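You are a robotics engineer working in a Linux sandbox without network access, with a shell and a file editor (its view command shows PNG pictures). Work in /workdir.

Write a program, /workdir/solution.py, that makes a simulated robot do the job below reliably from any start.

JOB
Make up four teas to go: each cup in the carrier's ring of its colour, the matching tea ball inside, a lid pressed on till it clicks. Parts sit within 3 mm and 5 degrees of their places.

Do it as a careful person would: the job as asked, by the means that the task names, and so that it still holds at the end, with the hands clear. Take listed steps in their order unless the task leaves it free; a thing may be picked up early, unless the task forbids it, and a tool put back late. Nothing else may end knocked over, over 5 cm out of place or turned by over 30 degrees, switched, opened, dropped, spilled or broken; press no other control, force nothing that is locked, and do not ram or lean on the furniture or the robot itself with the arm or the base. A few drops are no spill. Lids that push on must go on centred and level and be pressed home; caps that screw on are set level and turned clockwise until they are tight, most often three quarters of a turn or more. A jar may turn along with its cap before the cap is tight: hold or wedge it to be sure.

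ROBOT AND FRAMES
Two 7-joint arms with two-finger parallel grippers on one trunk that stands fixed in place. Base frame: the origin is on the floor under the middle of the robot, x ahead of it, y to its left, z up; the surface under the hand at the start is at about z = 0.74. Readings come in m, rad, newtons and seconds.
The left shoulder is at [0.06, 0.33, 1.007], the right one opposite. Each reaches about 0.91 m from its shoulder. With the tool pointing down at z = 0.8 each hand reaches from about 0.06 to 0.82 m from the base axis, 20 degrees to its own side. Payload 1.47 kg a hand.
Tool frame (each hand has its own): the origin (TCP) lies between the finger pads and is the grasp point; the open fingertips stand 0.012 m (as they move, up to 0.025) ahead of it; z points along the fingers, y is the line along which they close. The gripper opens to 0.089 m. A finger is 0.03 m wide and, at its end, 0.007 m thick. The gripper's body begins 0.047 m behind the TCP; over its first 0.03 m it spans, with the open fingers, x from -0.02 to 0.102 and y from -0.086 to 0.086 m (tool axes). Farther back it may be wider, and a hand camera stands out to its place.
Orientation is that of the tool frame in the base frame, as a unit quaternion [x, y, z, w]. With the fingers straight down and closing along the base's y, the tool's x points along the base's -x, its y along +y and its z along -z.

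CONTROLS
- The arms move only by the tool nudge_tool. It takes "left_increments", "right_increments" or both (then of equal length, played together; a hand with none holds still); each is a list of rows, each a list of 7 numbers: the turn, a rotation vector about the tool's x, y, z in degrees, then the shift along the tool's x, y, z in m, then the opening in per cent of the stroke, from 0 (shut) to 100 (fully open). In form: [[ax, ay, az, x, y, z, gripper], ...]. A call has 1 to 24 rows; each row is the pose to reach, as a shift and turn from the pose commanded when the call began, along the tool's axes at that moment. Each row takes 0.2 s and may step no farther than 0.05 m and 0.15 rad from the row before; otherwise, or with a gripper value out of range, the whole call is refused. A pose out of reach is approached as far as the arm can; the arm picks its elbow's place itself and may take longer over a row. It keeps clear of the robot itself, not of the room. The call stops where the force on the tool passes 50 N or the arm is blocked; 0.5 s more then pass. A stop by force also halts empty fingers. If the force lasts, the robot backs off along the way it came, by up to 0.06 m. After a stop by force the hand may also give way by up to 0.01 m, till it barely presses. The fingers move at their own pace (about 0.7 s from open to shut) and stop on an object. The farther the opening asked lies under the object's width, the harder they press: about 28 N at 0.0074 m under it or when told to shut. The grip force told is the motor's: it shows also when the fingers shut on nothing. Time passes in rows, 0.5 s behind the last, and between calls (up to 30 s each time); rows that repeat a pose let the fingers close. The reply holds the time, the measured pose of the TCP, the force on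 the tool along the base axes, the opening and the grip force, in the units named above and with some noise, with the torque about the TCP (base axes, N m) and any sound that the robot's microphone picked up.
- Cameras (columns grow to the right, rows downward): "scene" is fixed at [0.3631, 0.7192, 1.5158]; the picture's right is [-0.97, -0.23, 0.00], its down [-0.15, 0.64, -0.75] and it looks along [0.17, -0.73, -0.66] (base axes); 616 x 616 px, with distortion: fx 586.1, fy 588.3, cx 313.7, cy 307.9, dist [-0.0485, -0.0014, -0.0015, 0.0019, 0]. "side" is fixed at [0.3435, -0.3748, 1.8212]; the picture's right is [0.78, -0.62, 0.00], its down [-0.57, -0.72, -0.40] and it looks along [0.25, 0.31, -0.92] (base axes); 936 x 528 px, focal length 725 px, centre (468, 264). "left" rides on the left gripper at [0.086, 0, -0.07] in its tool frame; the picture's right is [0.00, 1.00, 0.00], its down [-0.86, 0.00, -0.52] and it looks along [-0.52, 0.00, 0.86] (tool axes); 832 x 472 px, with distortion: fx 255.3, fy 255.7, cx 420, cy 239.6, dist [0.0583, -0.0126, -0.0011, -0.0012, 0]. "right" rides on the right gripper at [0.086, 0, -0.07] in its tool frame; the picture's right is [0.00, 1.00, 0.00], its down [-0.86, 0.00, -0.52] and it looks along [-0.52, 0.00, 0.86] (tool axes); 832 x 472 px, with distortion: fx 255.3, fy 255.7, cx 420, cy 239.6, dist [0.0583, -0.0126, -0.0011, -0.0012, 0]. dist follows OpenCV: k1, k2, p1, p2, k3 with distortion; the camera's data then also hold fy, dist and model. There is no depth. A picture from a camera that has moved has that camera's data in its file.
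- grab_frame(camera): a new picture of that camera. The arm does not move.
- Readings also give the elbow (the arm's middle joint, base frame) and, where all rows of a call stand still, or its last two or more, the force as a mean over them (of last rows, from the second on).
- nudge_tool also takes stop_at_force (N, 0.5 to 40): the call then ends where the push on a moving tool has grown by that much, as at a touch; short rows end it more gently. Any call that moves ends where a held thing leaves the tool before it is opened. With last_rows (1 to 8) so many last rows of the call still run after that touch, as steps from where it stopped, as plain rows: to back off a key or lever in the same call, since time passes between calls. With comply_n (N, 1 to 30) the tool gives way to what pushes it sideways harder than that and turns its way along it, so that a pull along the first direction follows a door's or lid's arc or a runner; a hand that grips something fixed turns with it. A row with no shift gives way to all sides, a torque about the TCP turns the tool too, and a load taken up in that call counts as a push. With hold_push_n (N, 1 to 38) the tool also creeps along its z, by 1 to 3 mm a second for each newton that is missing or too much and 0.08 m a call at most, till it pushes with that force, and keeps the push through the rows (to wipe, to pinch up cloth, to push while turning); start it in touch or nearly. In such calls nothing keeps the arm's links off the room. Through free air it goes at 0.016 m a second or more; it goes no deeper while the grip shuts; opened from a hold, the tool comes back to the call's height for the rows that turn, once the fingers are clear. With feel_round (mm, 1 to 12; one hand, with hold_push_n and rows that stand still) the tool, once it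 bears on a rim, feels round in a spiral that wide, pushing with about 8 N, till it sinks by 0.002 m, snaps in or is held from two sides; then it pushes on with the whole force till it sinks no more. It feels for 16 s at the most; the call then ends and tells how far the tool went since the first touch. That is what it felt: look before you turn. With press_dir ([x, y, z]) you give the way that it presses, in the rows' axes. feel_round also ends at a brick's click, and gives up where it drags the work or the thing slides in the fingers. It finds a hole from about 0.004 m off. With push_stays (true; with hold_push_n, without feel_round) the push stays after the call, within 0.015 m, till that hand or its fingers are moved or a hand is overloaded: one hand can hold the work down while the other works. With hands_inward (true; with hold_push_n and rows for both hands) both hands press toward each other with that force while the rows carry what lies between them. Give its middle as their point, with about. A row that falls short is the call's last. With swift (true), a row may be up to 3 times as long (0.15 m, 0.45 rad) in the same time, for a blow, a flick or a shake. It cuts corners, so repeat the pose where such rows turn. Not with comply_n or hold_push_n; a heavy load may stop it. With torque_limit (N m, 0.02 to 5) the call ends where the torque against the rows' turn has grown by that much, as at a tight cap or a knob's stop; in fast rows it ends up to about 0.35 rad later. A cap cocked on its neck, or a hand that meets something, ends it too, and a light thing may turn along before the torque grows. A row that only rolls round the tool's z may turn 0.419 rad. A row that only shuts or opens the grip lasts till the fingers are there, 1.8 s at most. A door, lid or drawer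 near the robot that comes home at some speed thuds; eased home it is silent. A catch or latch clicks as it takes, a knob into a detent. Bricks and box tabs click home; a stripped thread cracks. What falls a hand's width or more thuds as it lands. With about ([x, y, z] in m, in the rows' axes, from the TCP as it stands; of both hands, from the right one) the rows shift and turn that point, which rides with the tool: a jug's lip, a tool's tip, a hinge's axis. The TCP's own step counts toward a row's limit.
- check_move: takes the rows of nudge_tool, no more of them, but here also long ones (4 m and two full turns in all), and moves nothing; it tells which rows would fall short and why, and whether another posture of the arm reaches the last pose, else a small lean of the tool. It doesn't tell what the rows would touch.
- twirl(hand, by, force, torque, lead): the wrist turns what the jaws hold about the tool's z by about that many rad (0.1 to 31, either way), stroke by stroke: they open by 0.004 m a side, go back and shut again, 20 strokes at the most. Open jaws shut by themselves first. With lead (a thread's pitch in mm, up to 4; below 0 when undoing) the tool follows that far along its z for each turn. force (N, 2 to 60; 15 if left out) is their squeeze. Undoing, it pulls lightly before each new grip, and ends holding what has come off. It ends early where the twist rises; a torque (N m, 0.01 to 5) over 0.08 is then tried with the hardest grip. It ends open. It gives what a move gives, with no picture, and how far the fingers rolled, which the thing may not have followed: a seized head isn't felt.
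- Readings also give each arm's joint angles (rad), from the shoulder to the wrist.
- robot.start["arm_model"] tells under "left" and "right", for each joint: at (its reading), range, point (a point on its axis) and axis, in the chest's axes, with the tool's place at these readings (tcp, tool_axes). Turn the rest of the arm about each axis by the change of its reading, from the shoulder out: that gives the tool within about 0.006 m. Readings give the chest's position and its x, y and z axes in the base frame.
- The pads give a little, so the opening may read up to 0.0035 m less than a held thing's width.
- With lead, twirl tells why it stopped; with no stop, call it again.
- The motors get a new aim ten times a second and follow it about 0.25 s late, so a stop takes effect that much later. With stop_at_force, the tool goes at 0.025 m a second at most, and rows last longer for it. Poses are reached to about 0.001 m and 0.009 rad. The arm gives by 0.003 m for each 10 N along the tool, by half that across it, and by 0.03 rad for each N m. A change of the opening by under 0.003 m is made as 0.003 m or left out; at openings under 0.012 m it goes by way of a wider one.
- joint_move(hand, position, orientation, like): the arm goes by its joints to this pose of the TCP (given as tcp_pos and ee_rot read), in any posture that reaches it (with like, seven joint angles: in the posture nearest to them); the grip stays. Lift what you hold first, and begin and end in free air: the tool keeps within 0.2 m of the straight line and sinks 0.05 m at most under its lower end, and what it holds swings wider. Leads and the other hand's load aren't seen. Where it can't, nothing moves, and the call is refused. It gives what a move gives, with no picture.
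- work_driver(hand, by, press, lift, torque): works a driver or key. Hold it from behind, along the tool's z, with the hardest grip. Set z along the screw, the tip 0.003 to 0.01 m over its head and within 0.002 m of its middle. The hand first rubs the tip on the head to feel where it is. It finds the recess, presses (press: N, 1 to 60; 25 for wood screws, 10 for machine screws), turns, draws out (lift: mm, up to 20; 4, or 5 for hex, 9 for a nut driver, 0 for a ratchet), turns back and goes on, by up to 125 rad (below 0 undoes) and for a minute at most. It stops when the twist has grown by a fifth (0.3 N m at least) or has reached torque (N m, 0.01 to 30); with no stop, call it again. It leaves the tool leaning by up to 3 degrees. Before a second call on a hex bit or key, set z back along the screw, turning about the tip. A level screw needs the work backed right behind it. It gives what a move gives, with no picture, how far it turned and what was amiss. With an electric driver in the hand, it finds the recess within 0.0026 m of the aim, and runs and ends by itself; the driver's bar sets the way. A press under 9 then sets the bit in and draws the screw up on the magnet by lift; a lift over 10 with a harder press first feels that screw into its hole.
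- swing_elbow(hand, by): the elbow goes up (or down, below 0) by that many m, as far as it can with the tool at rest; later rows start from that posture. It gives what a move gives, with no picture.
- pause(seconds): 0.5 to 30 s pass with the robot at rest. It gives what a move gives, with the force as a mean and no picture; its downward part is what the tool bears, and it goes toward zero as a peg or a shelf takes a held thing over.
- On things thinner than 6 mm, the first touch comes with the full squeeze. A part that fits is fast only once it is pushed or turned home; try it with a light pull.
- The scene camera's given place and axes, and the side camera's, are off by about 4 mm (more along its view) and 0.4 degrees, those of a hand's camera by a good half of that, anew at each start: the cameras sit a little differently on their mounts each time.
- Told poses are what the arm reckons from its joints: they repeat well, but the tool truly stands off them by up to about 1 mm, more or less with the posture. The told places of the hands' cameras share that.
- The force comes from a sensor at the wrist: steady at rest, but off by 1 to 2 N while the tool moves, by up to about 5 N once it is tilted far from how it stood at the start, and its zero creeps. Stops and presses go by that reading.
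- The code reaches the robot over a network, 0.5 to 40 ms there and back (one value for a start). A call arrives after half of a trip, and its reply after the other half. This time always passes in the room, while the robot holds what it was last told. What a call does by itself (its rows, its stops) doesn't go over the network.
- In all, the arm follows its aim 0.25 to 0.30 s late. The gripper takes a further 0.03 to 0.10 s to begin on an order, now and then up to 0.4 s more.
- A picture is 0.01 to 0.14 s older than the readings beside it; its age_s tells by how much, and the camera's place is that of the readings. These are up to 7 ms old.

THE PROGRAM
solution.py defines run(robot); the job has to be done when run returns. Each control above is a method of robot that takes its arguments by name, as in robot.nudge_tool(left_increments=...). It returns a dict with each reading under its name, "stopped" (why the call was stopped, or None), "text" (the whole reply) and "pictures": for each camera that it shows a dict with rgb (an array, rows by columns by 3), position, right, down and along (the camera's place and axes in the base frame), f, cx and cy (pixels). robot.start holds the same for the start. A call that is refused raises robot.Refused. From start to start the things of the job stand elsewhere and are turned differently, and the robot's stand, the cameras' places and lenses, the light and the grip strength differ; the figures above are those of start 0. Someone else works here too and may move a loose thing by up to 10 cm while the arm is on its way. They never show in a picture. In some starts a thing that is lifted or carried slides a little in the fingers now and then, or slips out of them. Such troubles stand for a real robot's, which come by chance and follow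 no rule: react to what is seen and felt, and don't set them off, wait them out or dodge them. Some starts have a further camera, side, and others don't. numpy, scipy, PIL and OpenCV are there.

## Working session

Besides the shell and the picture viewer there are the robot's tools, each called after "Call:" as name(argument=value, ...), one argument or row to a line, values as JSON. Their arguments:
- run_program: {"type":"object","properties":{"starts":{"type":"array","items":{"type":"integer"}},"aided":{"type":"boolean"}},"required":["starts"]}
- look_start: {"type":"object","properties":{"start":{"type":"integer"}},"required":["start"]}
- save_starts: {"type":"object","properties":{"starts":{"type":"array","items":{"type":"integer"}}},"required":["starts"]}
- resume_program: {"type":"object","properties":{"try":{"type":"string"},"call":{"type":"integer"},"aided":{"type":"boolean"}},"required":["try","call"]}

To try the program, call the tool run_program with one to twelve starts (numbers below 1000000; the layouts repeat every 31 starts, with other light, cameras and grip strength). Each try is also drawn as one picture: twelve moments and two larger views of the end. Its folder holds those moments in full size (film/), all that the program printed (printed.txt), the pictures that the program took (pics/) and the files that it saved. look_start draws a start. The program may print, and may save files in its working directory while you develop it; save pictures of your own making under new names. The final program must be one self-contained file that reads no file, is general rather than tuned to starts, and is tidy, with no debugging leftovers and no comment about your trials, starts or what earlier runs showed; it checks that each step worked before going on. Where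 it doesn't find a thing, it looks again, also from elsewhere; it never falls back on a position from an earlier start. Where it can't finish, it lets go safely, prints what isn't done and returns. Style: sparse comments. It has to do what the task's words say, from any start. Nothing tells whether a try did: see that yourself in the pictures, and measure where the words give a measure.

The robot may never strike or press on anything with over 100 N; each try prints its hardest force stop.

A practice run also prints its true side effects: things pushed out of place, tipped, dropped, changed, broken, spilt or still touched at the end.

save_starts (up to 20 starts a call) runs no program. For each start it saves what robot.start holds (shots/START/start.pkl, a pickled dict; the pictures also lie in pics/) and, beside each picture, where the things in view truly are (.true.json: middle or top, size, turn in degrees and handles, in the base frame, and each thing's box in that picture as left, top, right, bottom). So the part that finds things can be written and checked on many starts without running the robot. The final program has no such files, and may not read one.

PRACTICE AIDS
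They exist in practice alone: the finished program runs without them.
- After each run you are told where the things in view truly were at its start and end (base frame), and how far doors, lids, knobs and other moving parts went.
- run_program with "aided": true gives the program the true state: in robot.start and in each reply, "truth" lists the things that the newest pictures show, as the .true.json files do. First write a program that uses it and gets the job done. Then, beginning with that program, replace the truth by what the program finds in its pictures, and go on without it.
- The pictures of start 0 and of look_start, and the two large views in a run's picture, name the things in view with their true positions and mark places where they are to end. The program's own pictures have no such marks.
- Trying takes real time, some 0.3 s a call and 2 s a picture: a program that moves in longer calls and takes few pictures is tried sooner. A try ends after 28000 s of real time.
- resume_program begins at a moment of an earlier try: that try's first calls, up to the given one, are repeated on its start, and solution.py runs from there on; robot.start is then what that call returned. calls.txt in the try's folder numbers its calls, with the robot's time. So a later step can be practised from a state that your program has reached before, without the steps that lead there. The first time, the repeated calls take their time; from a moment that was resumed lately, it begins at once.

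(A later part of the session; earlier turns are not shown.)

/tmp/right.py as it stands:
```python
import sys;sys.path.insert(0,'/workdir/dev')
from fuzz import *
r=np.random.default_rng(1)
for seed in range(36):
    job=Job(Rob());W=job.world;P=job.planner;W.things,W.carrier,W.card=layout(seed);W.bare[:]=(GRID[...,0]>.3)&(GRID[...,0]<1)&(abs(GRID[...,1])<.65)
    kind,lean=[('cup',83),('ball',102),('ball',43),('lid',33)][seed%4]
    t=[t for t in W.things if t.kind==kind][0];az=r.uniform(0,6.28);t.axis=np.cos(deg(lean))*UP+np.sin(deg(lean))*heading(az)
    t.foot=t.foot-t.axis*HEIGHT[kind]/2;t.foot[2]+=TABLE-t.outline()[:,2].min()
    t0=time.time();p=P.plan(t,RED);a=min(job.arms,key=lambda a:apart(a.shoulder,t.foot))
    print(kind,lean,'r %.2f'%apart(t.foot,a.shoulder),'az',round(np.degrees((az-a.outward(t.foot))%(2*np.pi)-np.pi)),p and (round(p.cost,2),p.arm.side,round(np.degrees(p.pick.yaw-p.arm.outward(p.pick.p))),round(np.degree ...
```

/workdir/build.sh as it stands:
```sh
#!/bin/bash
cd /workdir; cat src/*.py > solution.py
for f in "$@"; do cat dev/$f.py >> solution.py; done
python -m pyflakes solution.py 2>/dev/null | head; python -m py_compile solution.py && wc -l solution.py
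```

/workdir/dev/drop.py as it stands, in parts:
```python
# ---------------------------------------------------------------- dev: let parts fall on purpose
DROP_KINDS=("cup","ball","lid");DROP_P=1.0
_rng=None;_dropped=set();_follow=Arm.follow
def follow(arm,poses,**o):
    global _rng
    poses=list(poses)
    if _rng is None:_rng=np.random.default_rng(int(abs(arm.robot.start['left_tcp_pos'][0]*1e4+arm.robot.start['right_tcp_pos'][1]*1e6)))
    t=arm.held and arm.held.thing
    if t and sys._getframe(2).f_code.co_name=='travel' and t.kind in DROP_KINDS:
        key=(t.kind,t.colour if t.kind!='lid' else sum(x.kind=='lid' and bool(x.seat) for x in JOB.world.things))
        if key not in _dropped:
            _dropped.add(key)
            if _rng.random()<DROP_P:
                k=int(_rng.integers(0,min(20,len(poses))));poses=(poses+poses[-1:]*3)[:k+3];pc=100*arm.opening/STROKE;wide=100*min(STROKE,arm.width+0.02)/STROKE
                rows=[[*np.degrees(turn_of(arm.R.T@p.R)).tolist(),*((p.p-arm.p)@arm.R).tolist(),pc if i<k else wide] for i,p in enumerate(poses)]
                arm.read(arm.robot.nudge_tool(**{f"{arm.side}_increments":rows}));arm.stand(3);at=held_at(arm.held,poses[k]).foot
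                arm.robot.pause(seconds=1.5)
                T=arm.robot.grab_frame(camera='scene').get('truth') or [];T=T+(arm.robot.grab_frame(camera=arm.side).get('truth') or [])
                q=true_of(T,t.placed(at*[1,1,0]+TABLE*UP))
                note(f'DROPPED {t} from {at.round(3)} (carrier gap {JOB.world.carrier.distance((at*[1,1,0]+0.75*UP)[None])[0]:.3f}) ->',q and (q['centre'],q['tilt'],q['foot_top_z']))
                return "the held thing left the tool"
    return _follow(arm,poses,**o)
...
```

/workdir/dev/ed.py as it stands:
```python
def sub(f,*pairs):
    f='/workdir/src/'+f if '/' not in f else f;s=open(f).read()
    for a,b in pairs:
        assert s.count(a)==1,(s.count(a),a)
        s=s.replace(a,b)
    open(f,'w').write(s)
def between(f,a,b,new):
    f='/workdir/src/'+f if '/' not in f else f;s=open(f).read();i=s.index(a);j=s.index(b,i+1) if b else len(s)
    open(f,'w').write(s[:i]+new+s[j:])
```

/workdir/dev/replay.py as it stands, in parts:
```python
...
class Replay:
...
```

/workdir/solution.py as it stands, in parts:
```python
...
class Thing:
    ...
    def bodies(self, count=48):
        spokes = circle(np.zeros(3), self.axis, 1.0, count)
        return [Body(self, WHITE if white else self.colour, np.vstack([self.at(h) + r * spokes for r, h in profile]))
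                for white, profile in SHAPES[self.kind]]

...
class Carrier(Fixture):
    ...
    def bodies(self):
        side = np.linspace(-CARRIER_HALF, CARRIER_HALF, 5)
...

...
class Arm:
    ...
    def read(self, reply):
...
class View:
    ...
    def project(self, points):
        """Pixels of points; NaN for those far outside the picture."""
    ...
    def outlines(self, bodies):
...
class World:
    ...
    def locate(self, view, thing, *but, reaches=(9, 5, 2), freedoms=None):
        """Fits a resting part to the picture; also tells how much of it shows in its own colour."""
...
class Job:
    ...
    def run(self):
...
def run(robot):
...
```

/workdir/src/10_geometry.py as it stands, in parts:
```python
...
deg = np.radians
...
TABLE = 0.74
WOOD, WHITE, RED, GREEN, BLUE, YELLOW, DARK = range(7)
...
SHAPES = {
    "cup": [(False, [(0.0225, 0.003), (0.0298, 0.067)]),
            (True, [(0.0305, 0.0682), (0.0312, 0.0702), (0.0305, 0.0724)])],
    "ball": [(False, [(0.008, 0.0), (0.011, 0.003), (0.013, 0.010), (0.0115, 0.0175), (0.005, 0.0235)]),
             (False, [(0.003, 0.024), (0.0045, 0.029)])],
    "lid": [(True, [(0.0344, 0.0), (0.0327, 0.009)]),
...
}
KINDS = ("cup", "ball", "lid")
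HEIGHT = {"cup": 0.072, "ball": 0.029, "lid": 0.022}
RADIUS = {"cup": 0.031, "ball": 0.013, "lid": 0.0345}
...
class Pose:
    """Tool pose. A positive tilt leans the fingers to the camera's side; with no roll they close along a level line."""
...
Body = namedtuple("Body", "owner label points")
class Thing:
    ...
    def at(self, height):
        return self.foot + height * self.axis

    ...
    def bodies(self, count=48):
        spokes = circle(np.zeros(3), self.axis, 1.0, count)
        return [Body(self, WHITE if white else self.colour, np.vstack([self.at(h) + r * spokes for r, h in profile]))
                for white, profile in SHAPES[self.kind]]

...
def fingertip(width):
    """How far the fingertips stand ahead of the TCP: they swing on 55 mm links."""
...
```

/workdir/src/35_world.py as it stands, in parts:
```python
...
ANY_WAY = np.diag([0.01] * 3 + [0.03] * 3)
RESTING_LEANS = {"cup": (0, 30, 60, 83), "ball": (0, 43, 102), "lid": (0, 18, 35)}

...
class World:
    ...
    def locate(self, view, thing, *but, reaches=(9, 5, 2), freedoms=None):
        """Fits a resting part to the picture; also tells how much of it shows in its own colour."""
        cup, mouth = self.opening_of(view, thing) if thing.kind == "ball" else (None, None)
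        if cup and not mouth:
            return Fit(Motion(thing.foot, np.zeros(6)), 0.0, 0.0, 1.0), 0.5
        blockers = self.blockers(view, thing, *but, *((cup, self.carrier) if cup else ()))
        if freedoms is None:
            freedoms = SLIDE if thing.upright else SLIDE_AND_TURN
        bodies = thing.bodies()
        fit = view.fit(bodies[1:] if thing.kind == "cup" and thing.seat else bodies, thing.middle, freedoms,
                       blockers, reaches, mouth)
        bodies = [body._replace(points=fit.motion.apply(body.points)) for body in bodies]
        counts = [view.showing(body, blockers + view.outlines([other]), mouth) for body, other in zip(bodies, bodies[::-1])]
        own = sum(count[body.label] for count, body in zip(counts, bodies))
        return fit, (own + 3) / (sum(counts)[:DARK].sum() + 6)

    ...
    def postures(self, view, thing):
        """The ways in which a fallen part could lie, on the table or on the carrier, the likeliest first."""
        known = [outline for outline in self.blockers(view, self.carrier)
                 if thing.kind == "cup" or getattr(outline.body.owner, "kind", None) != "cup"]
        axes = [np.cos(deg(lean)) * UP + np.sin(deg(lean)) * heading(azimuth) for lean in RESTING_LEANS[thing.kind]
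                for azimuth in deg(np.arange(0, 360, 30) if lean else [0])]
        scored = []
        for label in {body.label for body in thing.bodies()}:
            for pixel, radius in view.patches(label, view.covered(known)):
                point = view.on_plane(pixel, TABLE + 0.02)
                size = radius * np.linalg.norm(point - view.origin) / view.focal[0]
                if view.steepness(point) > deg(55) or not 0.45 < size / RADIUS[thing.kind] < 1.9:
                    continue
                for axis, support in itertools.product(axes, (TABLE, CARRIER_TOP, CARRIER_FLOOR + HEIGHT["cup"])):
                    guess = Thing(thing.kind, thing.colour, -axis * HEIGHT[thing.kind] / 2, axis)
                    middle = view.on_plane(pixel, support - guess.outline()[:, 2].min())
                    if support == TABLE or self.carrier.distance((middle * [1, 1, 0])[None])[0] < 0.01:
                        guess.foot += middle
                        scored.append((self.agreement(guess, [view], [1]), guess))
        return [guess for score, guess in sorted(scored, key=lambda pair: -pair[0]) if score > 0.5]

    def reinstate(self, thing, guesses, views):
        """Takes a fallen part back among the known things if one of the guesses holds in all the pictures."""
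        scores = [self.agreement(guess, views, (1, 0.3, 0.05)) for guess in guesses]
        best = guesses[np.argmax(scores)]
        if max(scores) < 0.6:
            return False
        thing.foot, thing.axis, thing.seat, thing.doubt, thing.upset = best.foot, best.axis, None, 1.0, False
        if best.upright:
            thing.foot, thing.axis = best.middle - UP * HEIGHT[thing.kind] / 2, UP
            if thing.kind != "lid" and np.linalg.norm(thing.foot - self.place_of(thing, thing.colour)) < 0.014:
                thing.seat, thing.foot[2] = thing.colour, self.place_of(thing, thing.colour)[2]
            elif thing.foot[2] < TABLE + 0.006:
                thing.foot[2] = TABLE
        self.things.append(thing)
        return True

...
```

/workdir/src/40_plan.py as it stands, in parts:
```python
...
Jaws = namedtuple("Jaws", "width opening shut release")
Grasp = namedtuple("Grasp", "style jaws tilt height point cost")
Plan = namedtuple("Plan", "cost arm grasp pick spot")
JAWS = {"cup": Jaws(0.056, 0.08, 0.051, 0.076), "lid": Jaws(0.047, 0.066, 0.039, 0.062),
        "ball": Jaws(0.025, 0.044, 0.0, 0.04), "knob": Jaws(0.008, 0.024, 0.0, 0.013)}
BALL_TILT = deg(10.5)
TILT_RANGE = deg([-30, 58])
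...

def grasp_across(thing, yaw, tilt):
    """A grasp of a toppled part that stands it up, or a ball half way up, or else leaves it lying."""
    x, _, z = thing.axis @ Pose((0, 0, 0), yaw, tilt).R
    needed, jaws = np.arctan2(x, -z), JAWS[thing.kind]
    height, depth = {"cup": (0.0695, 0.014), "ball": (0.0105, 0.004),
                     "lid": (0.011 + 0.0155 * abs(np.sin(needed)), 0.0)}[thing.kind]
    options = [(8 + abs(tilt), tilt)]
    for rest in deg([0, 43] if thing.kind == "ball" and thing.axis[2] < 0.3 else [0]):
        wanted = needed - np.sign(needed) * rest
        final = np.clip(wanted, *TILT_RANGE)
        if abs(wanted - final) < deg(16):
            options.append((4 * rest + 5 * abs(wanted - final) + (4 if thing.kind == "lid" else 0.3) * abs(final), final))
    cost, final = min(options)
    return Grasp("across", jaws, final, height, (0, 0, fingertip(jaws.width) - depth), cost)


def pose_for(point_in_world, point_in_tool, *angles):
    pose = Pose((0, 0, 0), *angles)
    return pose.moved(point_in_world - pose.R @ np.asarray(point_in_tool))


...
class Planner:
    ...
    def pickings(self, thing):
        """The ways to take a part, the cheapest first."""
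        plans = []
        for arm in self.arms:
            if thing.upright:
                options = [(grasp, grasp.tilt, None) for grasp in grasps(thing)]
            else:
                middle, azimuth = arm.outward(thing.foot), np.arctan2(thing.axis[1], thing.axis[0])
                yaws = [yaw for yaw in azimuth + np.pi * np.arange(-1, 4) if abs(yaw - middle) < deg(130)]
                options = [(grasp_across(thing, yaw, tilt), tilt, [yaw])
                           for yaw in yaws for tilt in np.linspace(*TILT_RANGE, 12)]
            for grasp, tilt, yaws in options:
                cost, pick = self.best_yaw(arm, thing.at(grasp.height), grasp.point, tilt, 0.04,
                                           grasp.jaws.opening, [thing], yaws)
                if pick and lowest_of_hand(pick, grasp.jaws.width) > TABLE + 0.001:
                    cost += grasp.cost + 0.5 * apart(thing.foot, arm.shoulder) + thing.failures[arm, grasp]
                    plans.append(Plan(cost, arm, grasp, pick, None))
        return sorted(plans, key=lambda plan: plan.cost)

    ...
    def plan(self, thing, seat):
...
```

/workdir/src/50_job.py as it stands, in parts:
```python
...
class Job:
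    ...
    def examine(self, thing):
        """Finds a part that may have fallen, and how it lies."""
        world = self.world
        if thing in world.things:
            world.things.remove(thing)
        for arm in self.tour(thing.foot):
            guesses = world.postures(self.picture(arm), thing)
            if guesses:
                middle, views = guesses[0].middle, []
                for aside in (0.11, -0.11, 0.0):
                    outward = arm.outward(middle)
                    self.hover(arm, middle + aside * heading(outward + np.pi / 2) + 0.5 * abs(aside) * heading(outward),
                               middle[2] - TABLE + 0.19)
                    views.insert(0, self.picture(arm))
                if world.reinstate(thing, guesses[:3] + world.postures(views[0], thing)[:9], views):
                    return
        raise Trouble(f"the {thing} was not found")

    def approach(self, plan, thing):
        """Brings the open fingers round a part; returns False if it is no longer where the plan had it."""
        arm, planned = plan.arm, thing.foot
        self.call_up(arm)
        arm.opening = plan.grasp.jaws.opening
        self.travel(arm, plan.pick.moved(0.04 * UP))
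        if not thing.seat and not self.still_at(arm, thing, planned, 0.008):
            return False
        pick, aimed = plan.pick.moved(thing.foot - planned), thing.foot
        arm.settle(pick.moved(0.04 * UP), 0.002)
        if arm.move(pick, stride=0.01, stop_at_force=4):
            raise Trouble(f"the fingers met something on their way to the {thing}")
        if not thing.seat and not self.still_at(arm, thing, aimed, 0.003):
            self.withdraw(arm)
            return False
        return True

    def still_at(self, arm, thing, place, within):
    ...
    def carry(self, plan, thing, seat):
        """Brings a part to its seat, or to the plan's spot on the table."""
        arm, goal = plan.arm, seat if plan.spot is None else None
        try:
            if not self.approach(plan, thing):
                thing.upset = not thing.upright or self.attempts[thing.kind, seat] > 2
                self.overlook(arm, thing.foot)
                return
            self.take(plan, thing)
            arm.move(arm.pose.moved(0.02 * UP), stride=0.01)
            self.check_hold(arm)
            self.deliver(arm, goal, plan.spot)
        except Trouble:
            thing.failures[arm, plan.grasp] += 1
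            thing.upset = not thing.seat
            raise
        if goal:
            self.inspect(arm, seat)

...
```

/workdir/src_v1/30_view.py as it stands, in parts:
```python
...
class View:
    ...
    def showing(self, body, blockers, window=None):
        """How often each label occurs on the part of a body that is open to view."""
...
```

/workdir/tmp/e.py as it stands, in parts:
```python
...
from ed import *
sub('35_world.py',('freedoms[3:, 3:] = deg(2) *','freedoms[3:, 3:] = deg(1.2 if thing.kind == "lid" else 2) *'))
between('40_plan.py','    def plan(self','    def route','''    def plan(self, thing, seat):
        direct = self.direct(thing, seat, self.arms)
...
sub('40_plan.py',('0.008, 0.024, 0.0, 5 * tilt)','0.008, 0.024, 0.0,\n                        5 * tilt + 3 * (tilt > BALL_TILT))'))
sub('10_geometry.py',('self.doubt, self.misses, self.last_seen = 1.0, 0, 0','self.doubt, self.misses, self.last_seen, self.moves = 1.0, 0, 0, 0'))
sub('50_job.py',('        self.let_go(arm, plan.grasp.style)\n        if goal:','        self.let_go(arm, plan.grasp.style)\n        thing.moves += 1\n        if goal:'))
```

```bash
cd /workdir && grep -v "^    #[0-9]* \(approach\|bring_over\|inspect\|survey\|calib\|set_down\|carry\|search\)" runs/020_start94/log.txt | cut -c1-190 | awk '!s[$0]++' | head -110
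```

```text
  calib True 1.8 -1.4 1.5 [-0.05 -0.13  0.01]
  calib True -2.4 -0.7 0.2 [ 0.   -0.11  0.  ]
SURVEY [('lid', [0.48, 0.19]), ('blue cup', [0.45, 0.03]), ('red ball', [0.65, 0.17]), ('green cup', [0.51, -0.28]), ('lid', [0.83, -0.09]), ('yellow cup', [0.74, 0.27]), ('lid', [0.76, 0.17
FETCH cup red call 23 t=44
  plan red cup [ 0.407 -0.094] left rim tilt 8>8 cost 0.44 spot None
  reposture right [-2.389  0.445  2.201  2.211 -0.382  1.227  0.326]
DROPPED red cup from [ 0.505 -0.049  0.788] (carrier gap 0.058) -> ([0.495, -0.054, 0.776], 0, [0.74, 0.812])
TROUBLE the red cup slipped out call 37
    #43 postures 15 red cup mid [ 0.496 -0.054  0.776] lean 0 az -32 seat None
    #49 postures 13 red cup mid [ 0.497 -0.054  0.777] lean 1 az -148 seat None
  EXAMINED #49 True red cup mid [ 0.497 -0.054  0.776] lean 0 az 0 seat None true ([0.495, -0.054, 0.776], 0)
FETCH cup red call 49 t=86
  plan red cup [ 0.497 -0.054] left rim tilt 0>0 cost 0.52 spot None
FETCH cup yellow call 68 t=116
  plan yellow cup [0.741 0.27 ] left rim tilt 15>15 cost 0.70 spot None
  reposture left [-2.552  0.379  2.325  2.227 -0.293  1.194  0.251]
DROPPED yellow cup from [0.734 0.212 0.828] (carrier gap 0.119) -> ([0.707, 0.266, 0.766], 83, [0.721, 0.811])
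TROUBLE the yellow cup slipped out call 81
    #86 postures 6 yellow cup mid [0.706 0.268 0.76 ] lean 81 az 118 seat None
    #92 postures 5 yellow cup mid [0.707 0.266 0.764] lean 81 az 118 seat None
  EXAMINED #92 True yellow cup mid [0.707 0.264 0.766] lean 82 az 118 seat None true ([0.707, 0.266, 0.766], 83)
FETCH cup yellow call 92 t=150
  plan yellow cup [0.724 0.233] left across tilt -30>52 cost 1.65 spot [0.56  0.31  0.737]
  MOVED/UNSEEN
    #99 postures 6 yellow cup mid [0.706 0.266 0.763] lean 82 az 118 seat None
    #105 postures 14 yellow cup mid [0.707 0.266 0.765] lean 82 az 118 seat None
  EXAMINED #105 True yellow cup mid [0.707 0.265 0.765] lean 81 az 118 seat None true ([0.707, 0.266, 0.766], 83)
FETCH cup yellow call 105 t=174
  plan yellow cup [0.724 0.234] left across tilt -30>51 cost 1.65 spot [0.56  0.34  0.737]
    #112 postures 6 yellow cup mid [0.706 0.266 0.763] lean 82 az 118 seat None
    #118 postures 9 yellow cup mid [0.707 0.266 0.764] lean 81 az 118 seat None
  EXAMINED #118 True yellow cup mid [0.707 0.265 0.765] lean 81 az 118 seat None true ([0.707, 0.266, 0.766], 83)
FETCH cup yellow call 118 t=198
    #125 postures 6 yellow cup mid [0.706 0.266 0.763] lean 82 az 118 seat None
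    #131 postures 9 yellow cup mid [0.706 0.265 0.765] lean 82 az 118 seat None
  EXAMINED #131 True yellow cup mid [0.707 0.265 0.765] lean 81 az 118 seat None true ([0.707, 0.266, 0.766], 83)
FETCH cup green call 131 t=222
  plan green cup [ 0.514 -0.282] right rim tilt 0>0 cost 0.26 spot None
DROPPED green cup from [0.599 0.019 0.788] (carrier gap -0.027) -> ([0.489, 0.092, 0.776], 180, [0.74, 0.812])
TROUBLE the green cup slipped out call 143
    #149 postures 0 []
    #151 postures 0 []
    #154 postures 0 []
    #157 postures 0 []
    #159 postures 0 []
    #161 postures 0 []
    #164 postures 0 []
    #166 postures 5 green cup mid [0.492 0.089 0.778] lean 67 az 113 seat None
    #172 postures 0 []
  EXAMINED #172 False green cup mid [0.607 0.047 0.823] lean 0 az 0 seat None true ([0.489, 0.092, 0.776], 180)
    #174 postures 0 []
    #177 postures 49 green cup mid [0.501 0.101 0.783] lean 18 az -15 seat None
    #183 postures 0 []
  EXAMINED #183 False green cup mid [0.607 0.047 0.823] lean 0 az 0 seat None true ([0.489, 0.092, 0.776], 180)
    #186 postures 0 []
    #189 postures 5 green cup mid [0.491 0.088 0.772] lean 67 az -74 seat None
    #195 postures 1 green cup mid [0.487 0.091 0.722] lean 15 az 91 seat None
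  EXAMINED #195 False green cup mid [0.607 0.047 0.823] lean 0 az 0 seat None true ([0.489, 0.092, 0.776], 180)
    #197 postures 0 []
    #199 postures 0 []
    #202 postures 0 []
    #204 postures 0 []
    #206 postures 0 []
TROUBLE the green cup was not found call 206
FETCH cup green call 206 t=365
    #252 postures 2 green cup mid [0.487 0.093 0.766] lean 106 az 153 seat None
    #258 postures 1 green cup mid [0.488 0.093 0.722] lean 10 az -72 seat None
  EXAMINED #258 False green cup mid [0.657 0.001 0.036] lean 0 az 0 seat None true ([0.489, 0.092, 0.776], 180)
    #260 postures 4 green cup mid [0.487 0.09  0.768] lean 97 az -173 seat None
    #266 postures 1 green cup mid [0.488 0.091 0.723] lean 16 az 62 seat None
  EXAMINED #266 False green cup mid [0.657 0.001 0.036] lean 0 az 0 seat None true ([0.489, 0.092, 0.776], 180)
    #269 postures 0 []
    #272 postures 1 green cup mid [0.494 0.097 0.788] lean 21 az -153 seat None
    #278 postures 0 []
  EXAMINED #278 False green cup mid [0.657 0.001 0.036] lean 0 az 0 seat None true ([0.489, 0.092, 0.776], 180)
    #281 postures 3 green cup mid [0.493 0.083 0.781] lean 17 az -8 seat None
    #287 postures 0 []
  EXAMINED #287 False green cup mid [0.657 0.001 0.036] lean 0 az 0 seat None true ([0.489, 0.092, 0.776], 180)
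    #290 postures 0 []
    #293 postures 9 green cup mid [0.495 0.103 0.763] lean 84 az 84 seat None
    #299 postures 0 []
  EXAMINED #299 False green cup mid [0.657 0.001 0.036] lean 0 az 0 seat None true ([0.489, 0.092, 0.776], 180)
    #302 postures 0 []
    #305 postures 0 []
    #308 postures 21 green cup mid [0.501 0.103 0.782] lean 27 az 16 seat None
    #314 postures 0 []
  EXAMINED #314 False green cup mid [0.657 0.001 0.036] lean 0 az 0 seat None true ([0.489, 0.092, 0.776], 180)
    #317 postures 0 []
    #320 postures 2 green cup mid [0.489 0.09  0.774] lean 81 az -72 seat None
    #326 postures 0 []
  EXAMINED #326 False green cup mid [0.657 0.001 0.036] lean 0 az 0 seat None true ([0.489, 0.092, 0.776], 180)
    #329 postures 0 []
    #332 postures 0 []
    #335 postures 0 []
    #338 postures 1 green cup mid [0.49  0.09  0.773] lean 84 az -99 seat None
    #344 postures 0 []
  EXAMINED #344 False green cup mid [0.657 0.001 0.036] lean 0 az 0 seat None true ([0.489, 0.092, 0.776], 180)
    #347 postures 0 []
TROUBLE the green cup was not found call 347
FETCH cup blue call 347 t=605
  plan blue cup [0.447 0.022] left rim tilt 0>0 cost 0.25 spot None
DROPPED blue cup from [0.473 0.01  0.788] (carrier gap 0.090) -> ([0.454, 0.019, 0.776], 0, [0.74, 0.812])
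TROUBLE the blue cup slipped out call 359
    #365 postures 12 blue cup mid [0.454 0.021 0.775] lean 2 az -26 seat None
    #371 postures 10 blue cup mid [0.455 0.02  0.777] lean 1 az -165 seat None
  EXAMINED #371 True blue cup mid [0.455 0.02  0.776] lean 0 az 0 seat None true ([0.454, 0.019, 0.776], 0)
FETCH cup blue call 371 t=639
  plan blue cup [0.455 0.02 ] right rim tilt 0>0 cost 0.27 spot None
FETCH cup yellow call 388 t=663
    #428 postures 0 []
```

```bash
cd /workdir && grep -v "^    #[0-9]* \(approach\|bring_over\|inspect\|survey\|calib\|set_down\|carry\|search\|postures\)" runs/020_start98/log.txt | grep -v FETCH| cut -c1-170 | sed 's/call [0-9]*$//' | awk '!s[$0]++' | head -80;  grep -A12 "DROPPED red ball" runs/020_start94/log.txt | cut -c1-200
```

```text
  calib True 2.4 0.0 -1.4 [ 0.26 -0.    0.  ]
  calib True 3.4 1.9 -4.0 [ 0.07 -0.36 -0.01]
SURVEY [('blue cup', [0.56, 0.3]), ('lid', [0.48, 0.45]), ('yellow cup', [0.37, 0.36]), ('red ball', [0.58, 0.15]), ('green ball', [0.53, 0.15]), ('lid', [0.63, -0.27]), 
  plan red cup [0.697 0.168] left rim tilt 0>0 cost 0.34 spot None
DROPPED red cup from [0.651 0.047 0.788] (carrier gap -0.027) -> ([0.652, 0.046, 0.78], 0, [0.744, 0.816])
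TROUBLE the red cup slipped out 
  EXAMINED #46 True red cup mid [0.652 0.047 0.78 ] lean 0 az 0 seat 2 true ([0.652, 0.046, 0.78], 0)
RECENTRE cup red 
  plan red cup [0.652 0.046] left rim tilt 0>0 cost 0.33 spot None
  plan yellow cup [0.37  0.357] left rim tilt 8>8 cost 0.36 spot None
DROPPED yellow cup from [0.405 0.311 0.828] (carrier gap 0.241) -> ([0.398, 0.321, 0.776], 0, [0.74, 0.812])
TROUBLE the yellow cup slipped out 
  EXAMINED #80 True yellow cup mid [0.398 0.322 0.776] lean 0 az 0 seat None true ([0.398, 0.321, 0.776], 0)
  plan yellow cup [0.398 0.322] left rim tilt 0>0 cost 0.46 spot None
  plan green cup [ 0.744 -0.151] right rim tilt 8>8 cost 0.51 spot None
DROPPED green cup from [ 0.743 -0.153  0.828] (carrier gap 0.074) -> ([0.744, -0.156, 0.776], 0, [0.74, 0.812])
TROUBLE the green cup slipped out 
  EXAMINED #120 True green cup mid [ 0.744 -0.156  0.776] lean 0 az 0 seat None true ([0.744, -0.156, 0.776], 0)
  plan green cup [ 0.744 -0.156] right rim tilt 0>0 cost 0.62 spot None
  plan blue cup [0.555 0.297] left rim tilt 0>0 cost 0.31 spot None
  MOVED/UNSEEN
  plan blue cup [0.63  0.268] left rim tilt 0>0 cost 0.34 spot None
DROPPED blue cup from [0.629 0.268 0.805] (carrier gap 0.174) -> ([0.631, 0.269, 0.776], 0, [0.74, 0.812])
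TROUBLE the blue cup slipped out 
  EXAMINED #165 True blue cup mid [0.63  0.27  0.776] lean 0 az 0 seat None true ([0.631, 0.269, 0.776], 0)
  plan blue cup [0.63 0.27] left rim tilt 8>8 cost 0.48 spot None
  reposture left [ 1.785  0.408 -2.238  2.208  0.335  1.216 -0.29 ]
  plan red ball [0.582 0.151] left knob tilt 0>0 cost 0.30 spot None
DROPPED red ball from [0.654 0.049 0.828] (carrier gap -0.027) -> ([0.656, 0.042, 0.764], 156, [0.744, 0.784])
TROUBLE the red ball slipped out 
  EXAMINED #207 True red ball mid [0.657 0.04  0.764] lean 0 az 0 seat 2 true ([0.656, 0.042, 0.764], 156)
RECENTRE ball red 
  plan red ball [0.657 0.04 ] left knob tilt 0>0 cost 0.41 spot None
TROUBLE the fingers met something on their way to the red ball 
  plan red ball [0.659 0.036] left knob tilt 0>0 cost 0.42 spot None
  plan red ball [0.661 0.033] left knob tilt 0>0 cost 0.53 spot None
  plan yellow ball [ 0.731 -0.227] right knob tilt 0>0 cost 0.35 spot None
DROPPED yellow ball from [ 0.688 -0.128  0.828] (carrier gap 0.028) -> ([0.687, -0.122, 0.752], 102, [0.733, 0.77])
TROUBLE the yellow ball slipped out 
  EXAMINED #245 True yellow ball mid [ 0.687 -0.122  0.751] lean 102 az 115 seat None true ([0.687, -0.122, 0.752], 102)
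TROUBLE there is no way to take it 
  plan green ball [0.532 0.151] left knob tilt 0>0 cost 0.27 spot None
DROPPED green ball from [0.533 0.153 0.828] (carrier gap 0.062) -> ([0.533, 0.151, 0.754], 0, [0.74, 0.769])
TROUBLE the green ball slipped out 
  EXAMINED #269 True green ball mid [0.533 0.152 0.754] lean 0 az 0 seat None true ([0.533, 0.151, 0.754], 0)
  plan green ball [0.533 0.152] right knob tilt 0>0 cost 0.35 spot None
  plan blue ball [ 0.693 -0.38 ] right knob tilt 0>0 cost 0.36 spot None
DROPPED blue ball from [ 0.693 -0.378  0.783] (carrier gap 0.272) -> ([0.693, -0.379, 0.754], 0, [0.74, 0.769])
TROUBLE the blue ball slipped out 
  EXAMINED #310 True blue ball mid [ 0.693 -0.379  0.754] lean 0 az 0 seat None true ([0.693, -0.379, 0.754], 0)
  plan blue ball [ 0.693 -0.379] right knob tilt 4>4 cost 0.71 spot None
  plan red ball [0.663 0.028] left knob tilt 0>0 cost 0.47 spot None
  plan red ball [0.666 0.023] left knob tilt 0>0 cost 0.48 spot None
  plan red ball [0.667 0.022] left knob tilt 0>0 cost 0.57 spot None
  plan red ball [0.669 0.018] left knob tilt 0>0 cost 0.48 spot None
  plan lid [0.716 0.316] left boss tilt 0>0 cost 0.35 spot None
DROPPED lid from [0.666 0.027 0.832] (carrier gap -0.027) -> ([0.67, 0.121, 0.751], 180, [0.74, 0.762])
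TROUBLE the lid slipped out 
  EXAMINED #374 True lid mid [0.672 0.123 0.767] lean 11 az 50 seat None true ([0.67, 0.121, 0.751], 180)
  plan lid [0.67  0.121] left across tilt -14>-3 cost 1.41 spot [0.56 0.25 0.74]
  EXAMINED #391 False lid mid [0.672 0.123 0.767] lean 11 az 56 seat None true ([0.67, 0.121, 0.751], 180)
  EXAMINED #399 True lid mid [0.671 0.122 0.767] lean 11 az 59 seat None true ([0.67, 0.121, 0.751], 180)
  plan lid [0.67  0.121] left across tilt -14>-3 cost 1.01 spot [0.56 0.25 0.74]
TROUBLE the fingers shut beside the lid 
  EXAMINED #415 True lid mid [0.672 0.122 0.768] lean 11 az 33 seat None true ([0.67, 0.121, 0.751], 180)
  plan lid [0.67  0.121] left across tilt -14>-3 cost 1.43 spot [0.56 0.25 0.74]
  EXAMINED #432 True lid mid [0.672 0.122 0.767] lean 12 az 41 seat None true ([0.67, 0.121, 0.751], 180)
  plan lid [0.67  0.121] left across tilt -14>-2 cost 1.16 spot [0.56 0.25 0.74]
  EXAMINED #449 False lid mid [0.673 0.123 0.767] lean 12 az 48 seat None true ([0.67, 0.121, 0.751], 180)
  EXAMINED #457 True lid mid [0.671 0.123 0.767] lean 13 az 50 seat None true ([0.67, 0.121, 0.751], 180)
  plan lid [0.67  0.121] left across tilt -14>-1 cost 0.87 spot [0.56 0.25 0.74]
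  EXAMINED #474 False lid mid [0.672 0.124 0.767] lean 13 az 62 seat None true ([0.67, 0.121, 0.751], 180)
  EXAMINED #482 True lid mid [0.672 0.122 0.767] lean 12 az 47 seat None true ([0.67, 0.121, 0.751], 180)
  plan lid [0.67  0.121] left across tilt -14>-2 cost 0.96 spot [0.56 0.25 0.74]
  EXAMINED #499 True lid mid [0.671 0.122 0.768] lean 0 az 0 seat None true ([0.67, 0.121, 0.751], 180)
  plan lid [0.671 0.122] left boss tilt 5>5 cost 0.69 spot None
  EXAMINED #514 True lid mid [0.671 0.122 0.768] lean 10 az 54 seat None true ([0.67, 0.121, 0.751], 180)
  plan lid [ 0.622 -0.269] right boss tilt 0>0 cost 0.30 spot None
    pressed True ['snap'] [ 0.  -0.5  5.1] 0.8 -0.1 -0.5
  plan lid [0.67  0.121] left across tilt -14>-4 cost 1.06 spot [0.56 0.25 0.74]
DROPPED red ball from [0.668 0.117 0.828] (carrier gap 0.024) -> ([0.664, 0.102, 0.752], 102, [0.731, 0.773])
TROUBLE the red ball slipped out call 593
    #598 postures 17 red ball mid [0.662 0.103 0.754] lean 0 az 135 seat None
    #604 postures 15 red ball mid [0.664 0.1   0.753] lean 102 az -64 seat None
  EXAMINED #604 True red ball mid [0.663 0.1   0.752] lean 102 az -70 seat None true ([0.664, 0.102, 0.752], 102)
FETCH ball red call 604 t=1030
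TROUBLE there is no way to take it call 604
FETCH ball red call 605 t=1033
TROUBLE there is no way to take it call 605
FETCH ball red call 605 t=1033
TROUBLE there is no way to take it call 605
FETCH ball blue call 605 t=1033
  plan blue ball [ 0.701 -0.341] right knob tilt 0>0 cost 0.35 spot None
```

```bash
cd /workdir && cat > /tmp/sc.py <<'E'
"""offline: score of the reinstated pose in each examine; draws it"""
import sys;sys.path.insert(0,'/workdir/dev')
from replay import *
import cv2
g={'__name__':'x'}
exec(compile(open(sys.argv[1]+'/solution.py').read(),'sol','exec'),g)
World=g['World'];orig=World.reinstate;ims=[]
def re(w,t,G,views):
    r=orig(w,t,G,views);best=None
    if r: w.things.remove(t)
    rows=[]
    for q in G:
        L=[w.locate(v,q,freedoms=np.eye(6)*1e-5,reaches=(2,)) for v in views]
        rows.append((sum(f.seen*f.match*k for f,k in L)/max(sum(f.seen for f,k in L),1.2),q,L))
    s,q,L=max(rows,key=lambda r:r[0]);print(r,t,'%.2f'%s,round(np.degrees(np.arccos(q.axis[2]))),[(round(float(f.seen),2),round(float(f.match),2),round(float(k),2)) for f,k in L])
    if r: w.things.append(t)
    if s<.7:
      for v in views:
        im=cv2.resize(v.image.astype(np.uint8),None,fx=2,fy=2);c=(v.project(q.middle)*2).astype(int)
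        for u in v.outlines(q.bodies()): cv2.polylines(im,[(u.corners*2*16).astype(np.int32)],True,(255,0,255),1,cv2.LINE_AA,4)
        im=np.pad(im,((150,150),(150,150),(0,0)))[c[1]:c[1]+300,c[0]:c[0]+300];ims.append(im)
    return r
World.reinstate=re
R=Replay(sys.argv[1],int(sys.argv[2]));job=g['Job'](R);g['Arm'].follow=g['_follow']
# replay the deliberate drops as well
g['LOG']=open(os.devnull,'w');g['Arm'].follow=g['follow']
try: job.run()
except Diverged as e: print(e)
if ims: Image.fromarray(np.vstack([np.hstack(ims[i:i+3]) for i in range(0,min(len(ims),9),3)])).save('/tmp/a.png')
E
python /tmp/sc.py runs/020_start97 226
```

```text
red cup: the red cup slipped out
False red cup 0.49 1 [(1.0, 0.0, 0.02), (0.83, 0.61, 0.98), (1.0, 0.94, 0.96)]
True red cup 0.57 0 [(1.0, 0.62, 0.98), (1.0, 0.33, 0.99), (0.66, 0.94, 0.95)]
yellow cup: the yellow cup slipped out
True yellow cup 0.67 33 [(0.94, 0.91, 0.88), (0.76, 0.6, 0.85), (0.23, 0.93, 0.72)]
True yellow cup 0.71 33 [(0.85, 0.86, 0.88), (0.49, 0.49, 0.85), (0.75, 0.95, 0.91)]
True yellow cup 0.70 33 [(0.85, 0.84, 0.88), (0.5, 0.53, 0.88), (0.75, 0.95, 0.85)]
True yellow cup 0.70 33 [(0.85, 0.85, 0.88), (0.5, 0.49, 0.88), (0.75, 0.96, 0.85)]
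green cup: no clear way for the arm
green cup: the green cup slipped out
True green cup 0.80 0 [(1.0, 0.79, 0.98), (0.59, 0.68, 0.98), (1.0, 0.96, 0.95)]
green cup: no clear way for the arm
green cup: no clear way for the arm
blue cup: the blue cup slipped out
False blue cup 0.33 81 [(0.76, 0.2, 0.95), (0.53, 0.17, 0.48), (0.64, 0.73, 0.95)]
True blue cup 0.39 81 [(0.72, 0.22, 0.97), (0.51, 0.45, 0.45), (0.64, 0.78, 0.94)]
blue cup: there is no way to take it
blue cup: there is no way to take it
blue cup: there is no way to take it
call 227: grab_frame
```

View /tmp/a.png

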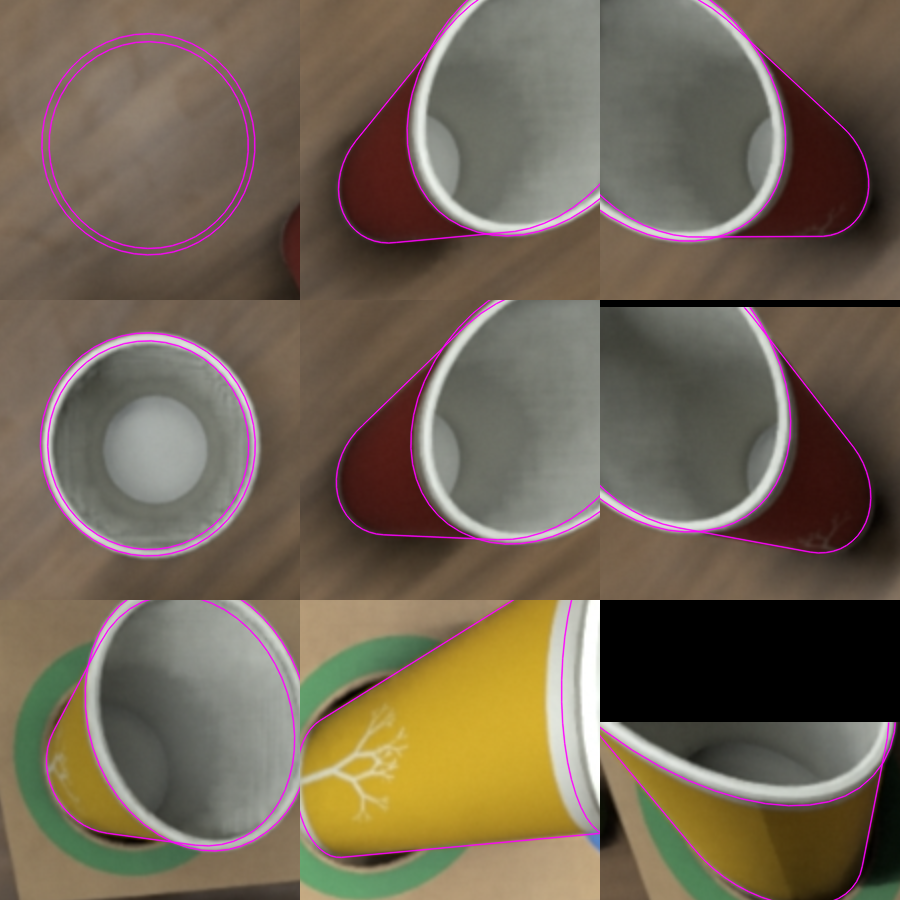

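```bash
cd /workdir && sed -i 's/range(0,min(len(ims),9),3)/range(len(ims)-6,len(ims),3)/; s#/tmp/a.png#/tmp/b.png#' /tmp/sc.py && python /tmp/sc.py runs/020_start97 226 >/dev/null
```

```text
(no output)
```

View /tmp/b.png

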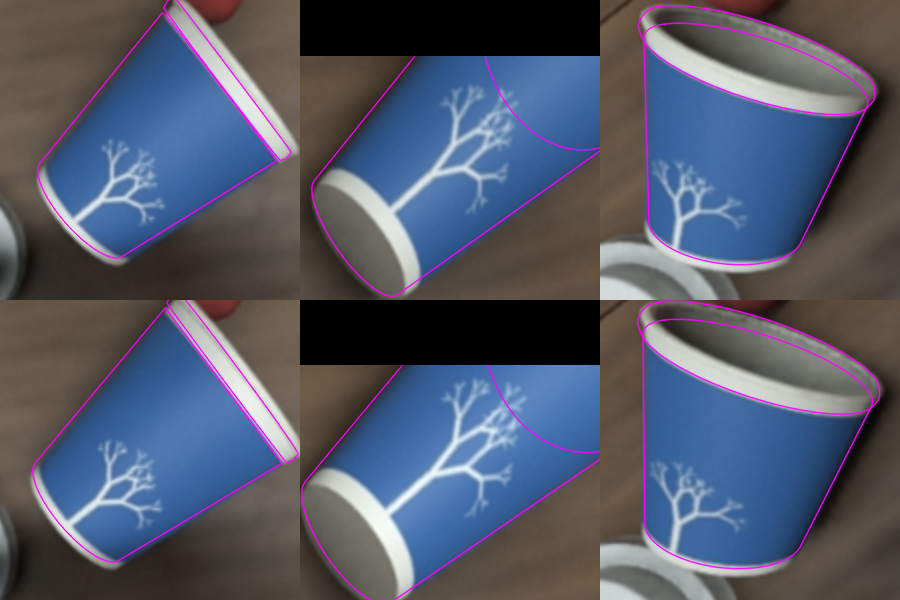

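```bash
cd /workdir && python - <<'E'
import sys;sys.path.insert(0,'dev')
from ed import *
sub('10_geometry.py',
('KINDS = ("cup", "ball", "lid")\n','CUP_BASE = (True, [(0.0221, 0.0), (0.0226, 0.004)])\nKINDS = ("cup", "ball", "lid")\n'),
('''        return [Body(self, WHITE if white else self.colour, np.vstack([self.at(h) + r * spokes for r, h in profile]))
                for white, profile in SHAPES[self.kind]]''','''        shape = SHAPES[self.kind] + [CUP_BASE] * int(self.kind == "cup" and self.axis[2] < 0.5)
        return [Body(self, WHITE if white else self.colour, np.vstack([self.at(h) + r * spokes for r, h in profile]))
                for white, profile in shape]'''))
sub('35_world.py',
('''        counts = [view.showing(body, blockers + view.outlines([other]), mouth) for body, other in zip(bodies, bodies[::-1])]
''','''        counts = [view.showing(body, blockers + view.outlines([other for other in bodies if other is not body]), mouth)
                  for body in bodies]
'''),
('"cup": (0, 30, 60, 83), "ball"','"cup": (0, 30, 60, 83, 180), "ball"'),
("np.arange(0, 360, 30) if lean else [0]","np.arange(0, 360, 30) if lean % 180 else [0]"),
("if max(scores) < 0.6:","if max(scores) < 0.55:"))
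between('40_plan.py',"def grasp_across","def pose_for",'''def grasps_across(thing, yaw, tilt):
    """The grasps of a toppled part that stand it up, or turn it half way, or else leave it as it lies."""
    x, _, z = thing.axis @ Pose((0, 0, 0), yaw, tilt).R
    needed, jaws = np.arctan2(x, -z), JAWS[thing.kind]
    options = [(8 + abs(tilt), tilt)]
    for rest in deg([0, HALF_WAY.get(thing.kind, 0)]):
        wanted = needed - np.sign(needed) * rest
        final = np.clip(wanted, *TILT_RANGE)
        if abs(wanted - final) < deg(16) and thing.axis[2] < np.cos(1.4 * rest):
            options.append((4 * rest + 5 * abs(wanted - final) + (4 if thing.kind == "lid" else 0.3) * abs(final), final))
    cost, final = min(options)
    if thing.kind == "cup":
        holds = [(jaws, 0.0695, 0.014)] * int(abs(needed) < deg(115)) + [(JAWS["base"], 0.014, 0.012)] * int(abs(needed) > deg(75))
    else:
        holds = [(jaws, 0.0105, 0.004) if thing.kind == "ball" else (jaws, 0.011 + 0.0155 * abs(np.sin(needed)), 0.0)]
    return [Grasp("across", jaws, final, height, (0, 0, fingertip(jaws.width) - depth), cost) for jaws, height, depth in holds]


''')
sub('40_plan.py',
('''JAWS = {"cup": Jaws(0.056, 0.08, 0.051, 0.076), "lid": Jaws(0.047, 0.066, 0.039, 0.062),
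        "ball": Jaws(0.025, 0.044, 0.0, 0.04), "knob": Jaws(0.008, 0.024, 0.0, 0.013)}
''','''JAWS = {"cup": Jaws(0.056, 0.08, 0.051, 0.076), "base": Jaws(0.048, 0.072, 0.042, 0.068),
        "ball": Jaws(0.025, 0.044, 0.0, 0.04), "knob": Jaws(0.008, 0.024, 0.0, 0.013),
        "lid": Jaws(0.047, 0.066, 0.039, 0.062)}
HALF_WAY = {"cup": 83, "ball": 43}
'''),
('''                options = [(grasp_across(thing, yaw, tilt), tilt, [yaw])
                           for yaw in yaws for tilt in np.linspace(*TILT_RANGE, 12)]''','''                options = [(grasp, tilt, [yaw]) for yaw in yaws for tilt in np.linspace(*TILT_RANGE, 12)
                           for grasp in grasps_across(thing, yaw, tilt)]'''))
sub('50_job.py',
("middle[2] - TABLE + 0.19)","middle[2] - TABLE + 0.16 + 2 * RADIUS[thing.kind])"),
('''        arm, planned = plan.arm, thing.foot
''','''        arm, planned, watched = plan.arm, thing.foot, thing.upright and not thing.seat
'''),
("if not thing.seat and not self.still_at(arm, thing, planned, 0.008)","if watched and not self.still_at(arm, thing, planned, 0.008)"),
("if not thing.seat and not self.still_at(arm, thing, aimed, 0.003)","if watched and not self.still_at(arm, thing, aimed, 0.003)"),
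("thing.upset = not thing.upright or self.attempts[thing.kind, seat] > 2","thing.upset = self.attempts[thing.kind, seat] > 2"))
sub('/workdir/dev/drop.py',("DROP_P=1.0","DROP_P=0.5"),("k=int(_rng.integers(0,min(20,len(poses))))","k=int(_rng.integers(1,max(2,min(20,len(poses)-2))))"))
E
sed -i "s/('lid',33)\]\[seed%4\]/('cup',179)][seed%4]/" /tmp/right.py; python /tmp/right.py | grep cup | sed 's/np.float64//'; ./build.sh hook drop
```

```text
cup 83 r 0.61 az -167 ((3.15), 'right', 14, 42, -30, array([ 0.53 , -0.5  ,  0.741])) 0.9s
cup 179 r 0.32 az -60 ((7.87), 'right', 121, 58, -30, array([ 0.44 , -0.11 ,  0.772])) 3.7s
cup 83 r 0.72 az 113 ((1.76), 'left', 107, -30, 53, array([0.65 , 0.34 , 0.737])) 1.3s
cup 179 r 0.46 az 135 ((8.48), 'left', -45, 2, 2, array([0.56 , 0.43 , 0.813])) 1.2s
cup 83 r 0.50 az -156 ((5.57), 'right', 28, 42, -30, array([ 0.56 , -0.38 ,  0.741])) 1.1s
cup 179 r 0.33 az -152 ((8.47), 'right', 28, 2, 2, array([ 0.56 , -0.29 ,  0.813])) 0.2s
cup 83 r 0.46 az 115 ((1.89), 'left', -8, 42, -30, array([0.47 , 0.04 , 0.741])) 1.7s
cup 179 r 0.72 az 161 ((8.82), 'right', -19, 10, 10, array([ 0.56 , -0.41 ,  0.813])) 1.0s
cup 83 r 0.68 az 47 ((8.9), 'right', 46, 10, 10, array([ 0.59 , -0.32 ,  0.762])) 0.3s
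cup 179 r 0.37 az 112 ((8.59), 'left', -67, -30, 58, array([0.41 , 0.28 , 0.775])) 0.5s
cup 83 r 0.56 az -84 ((1.01), 'right', 104, 58, -25, array([ 0.56 , -0.38 ,  0.737])) 1.9s
cup 179 r 0.70 az -13 ((8.72), 'left', -13, 2, 2, array([0.53 , 0.49 , 0.813])) 0.4s
cup 83 r 0.63 az -27 ((8.7), 'right', -27, 2, 2, array([ 0.5  , -0.2  ,  0.762])) 0.3s
cup 179 r 0.30 az 64 ((7.79), 'right', -117, 58, -30, array([ 0.44 , -0.11 ,  0.772])) 1.2s
cup 83 r 0.41 az 50 ((1.04), 'left', 43, -30, 53, array([0.53 , 0.43 , 0.737])) 1.2s
cup 179 r 0.36 az 87 ((7.72), 'left', -95, 58, -30, array([0.41 , 0.13 , 0.772])) 1.9s
cup 83 r 0.84 az -137 ((2.05), 'left', 46, 42, -30, array([0.53 , 0.49 , 0.741])) 1.1s
cup 179 r 0.86 az -29 ((11.99), 'right', -30, 58, -30, array([ 0.65 , -0.23 ,  0.775])) 0.4s
1741 solution.py
```

```bash
cd /workdir && sed -i 's/options = \[(8 + abs(tilt), tilt)\]/options = [(14 + abs(tilt), tilt)]/' src/40_plan.py && ./build.sh hook drop
```

```text
1741 solution.py
```

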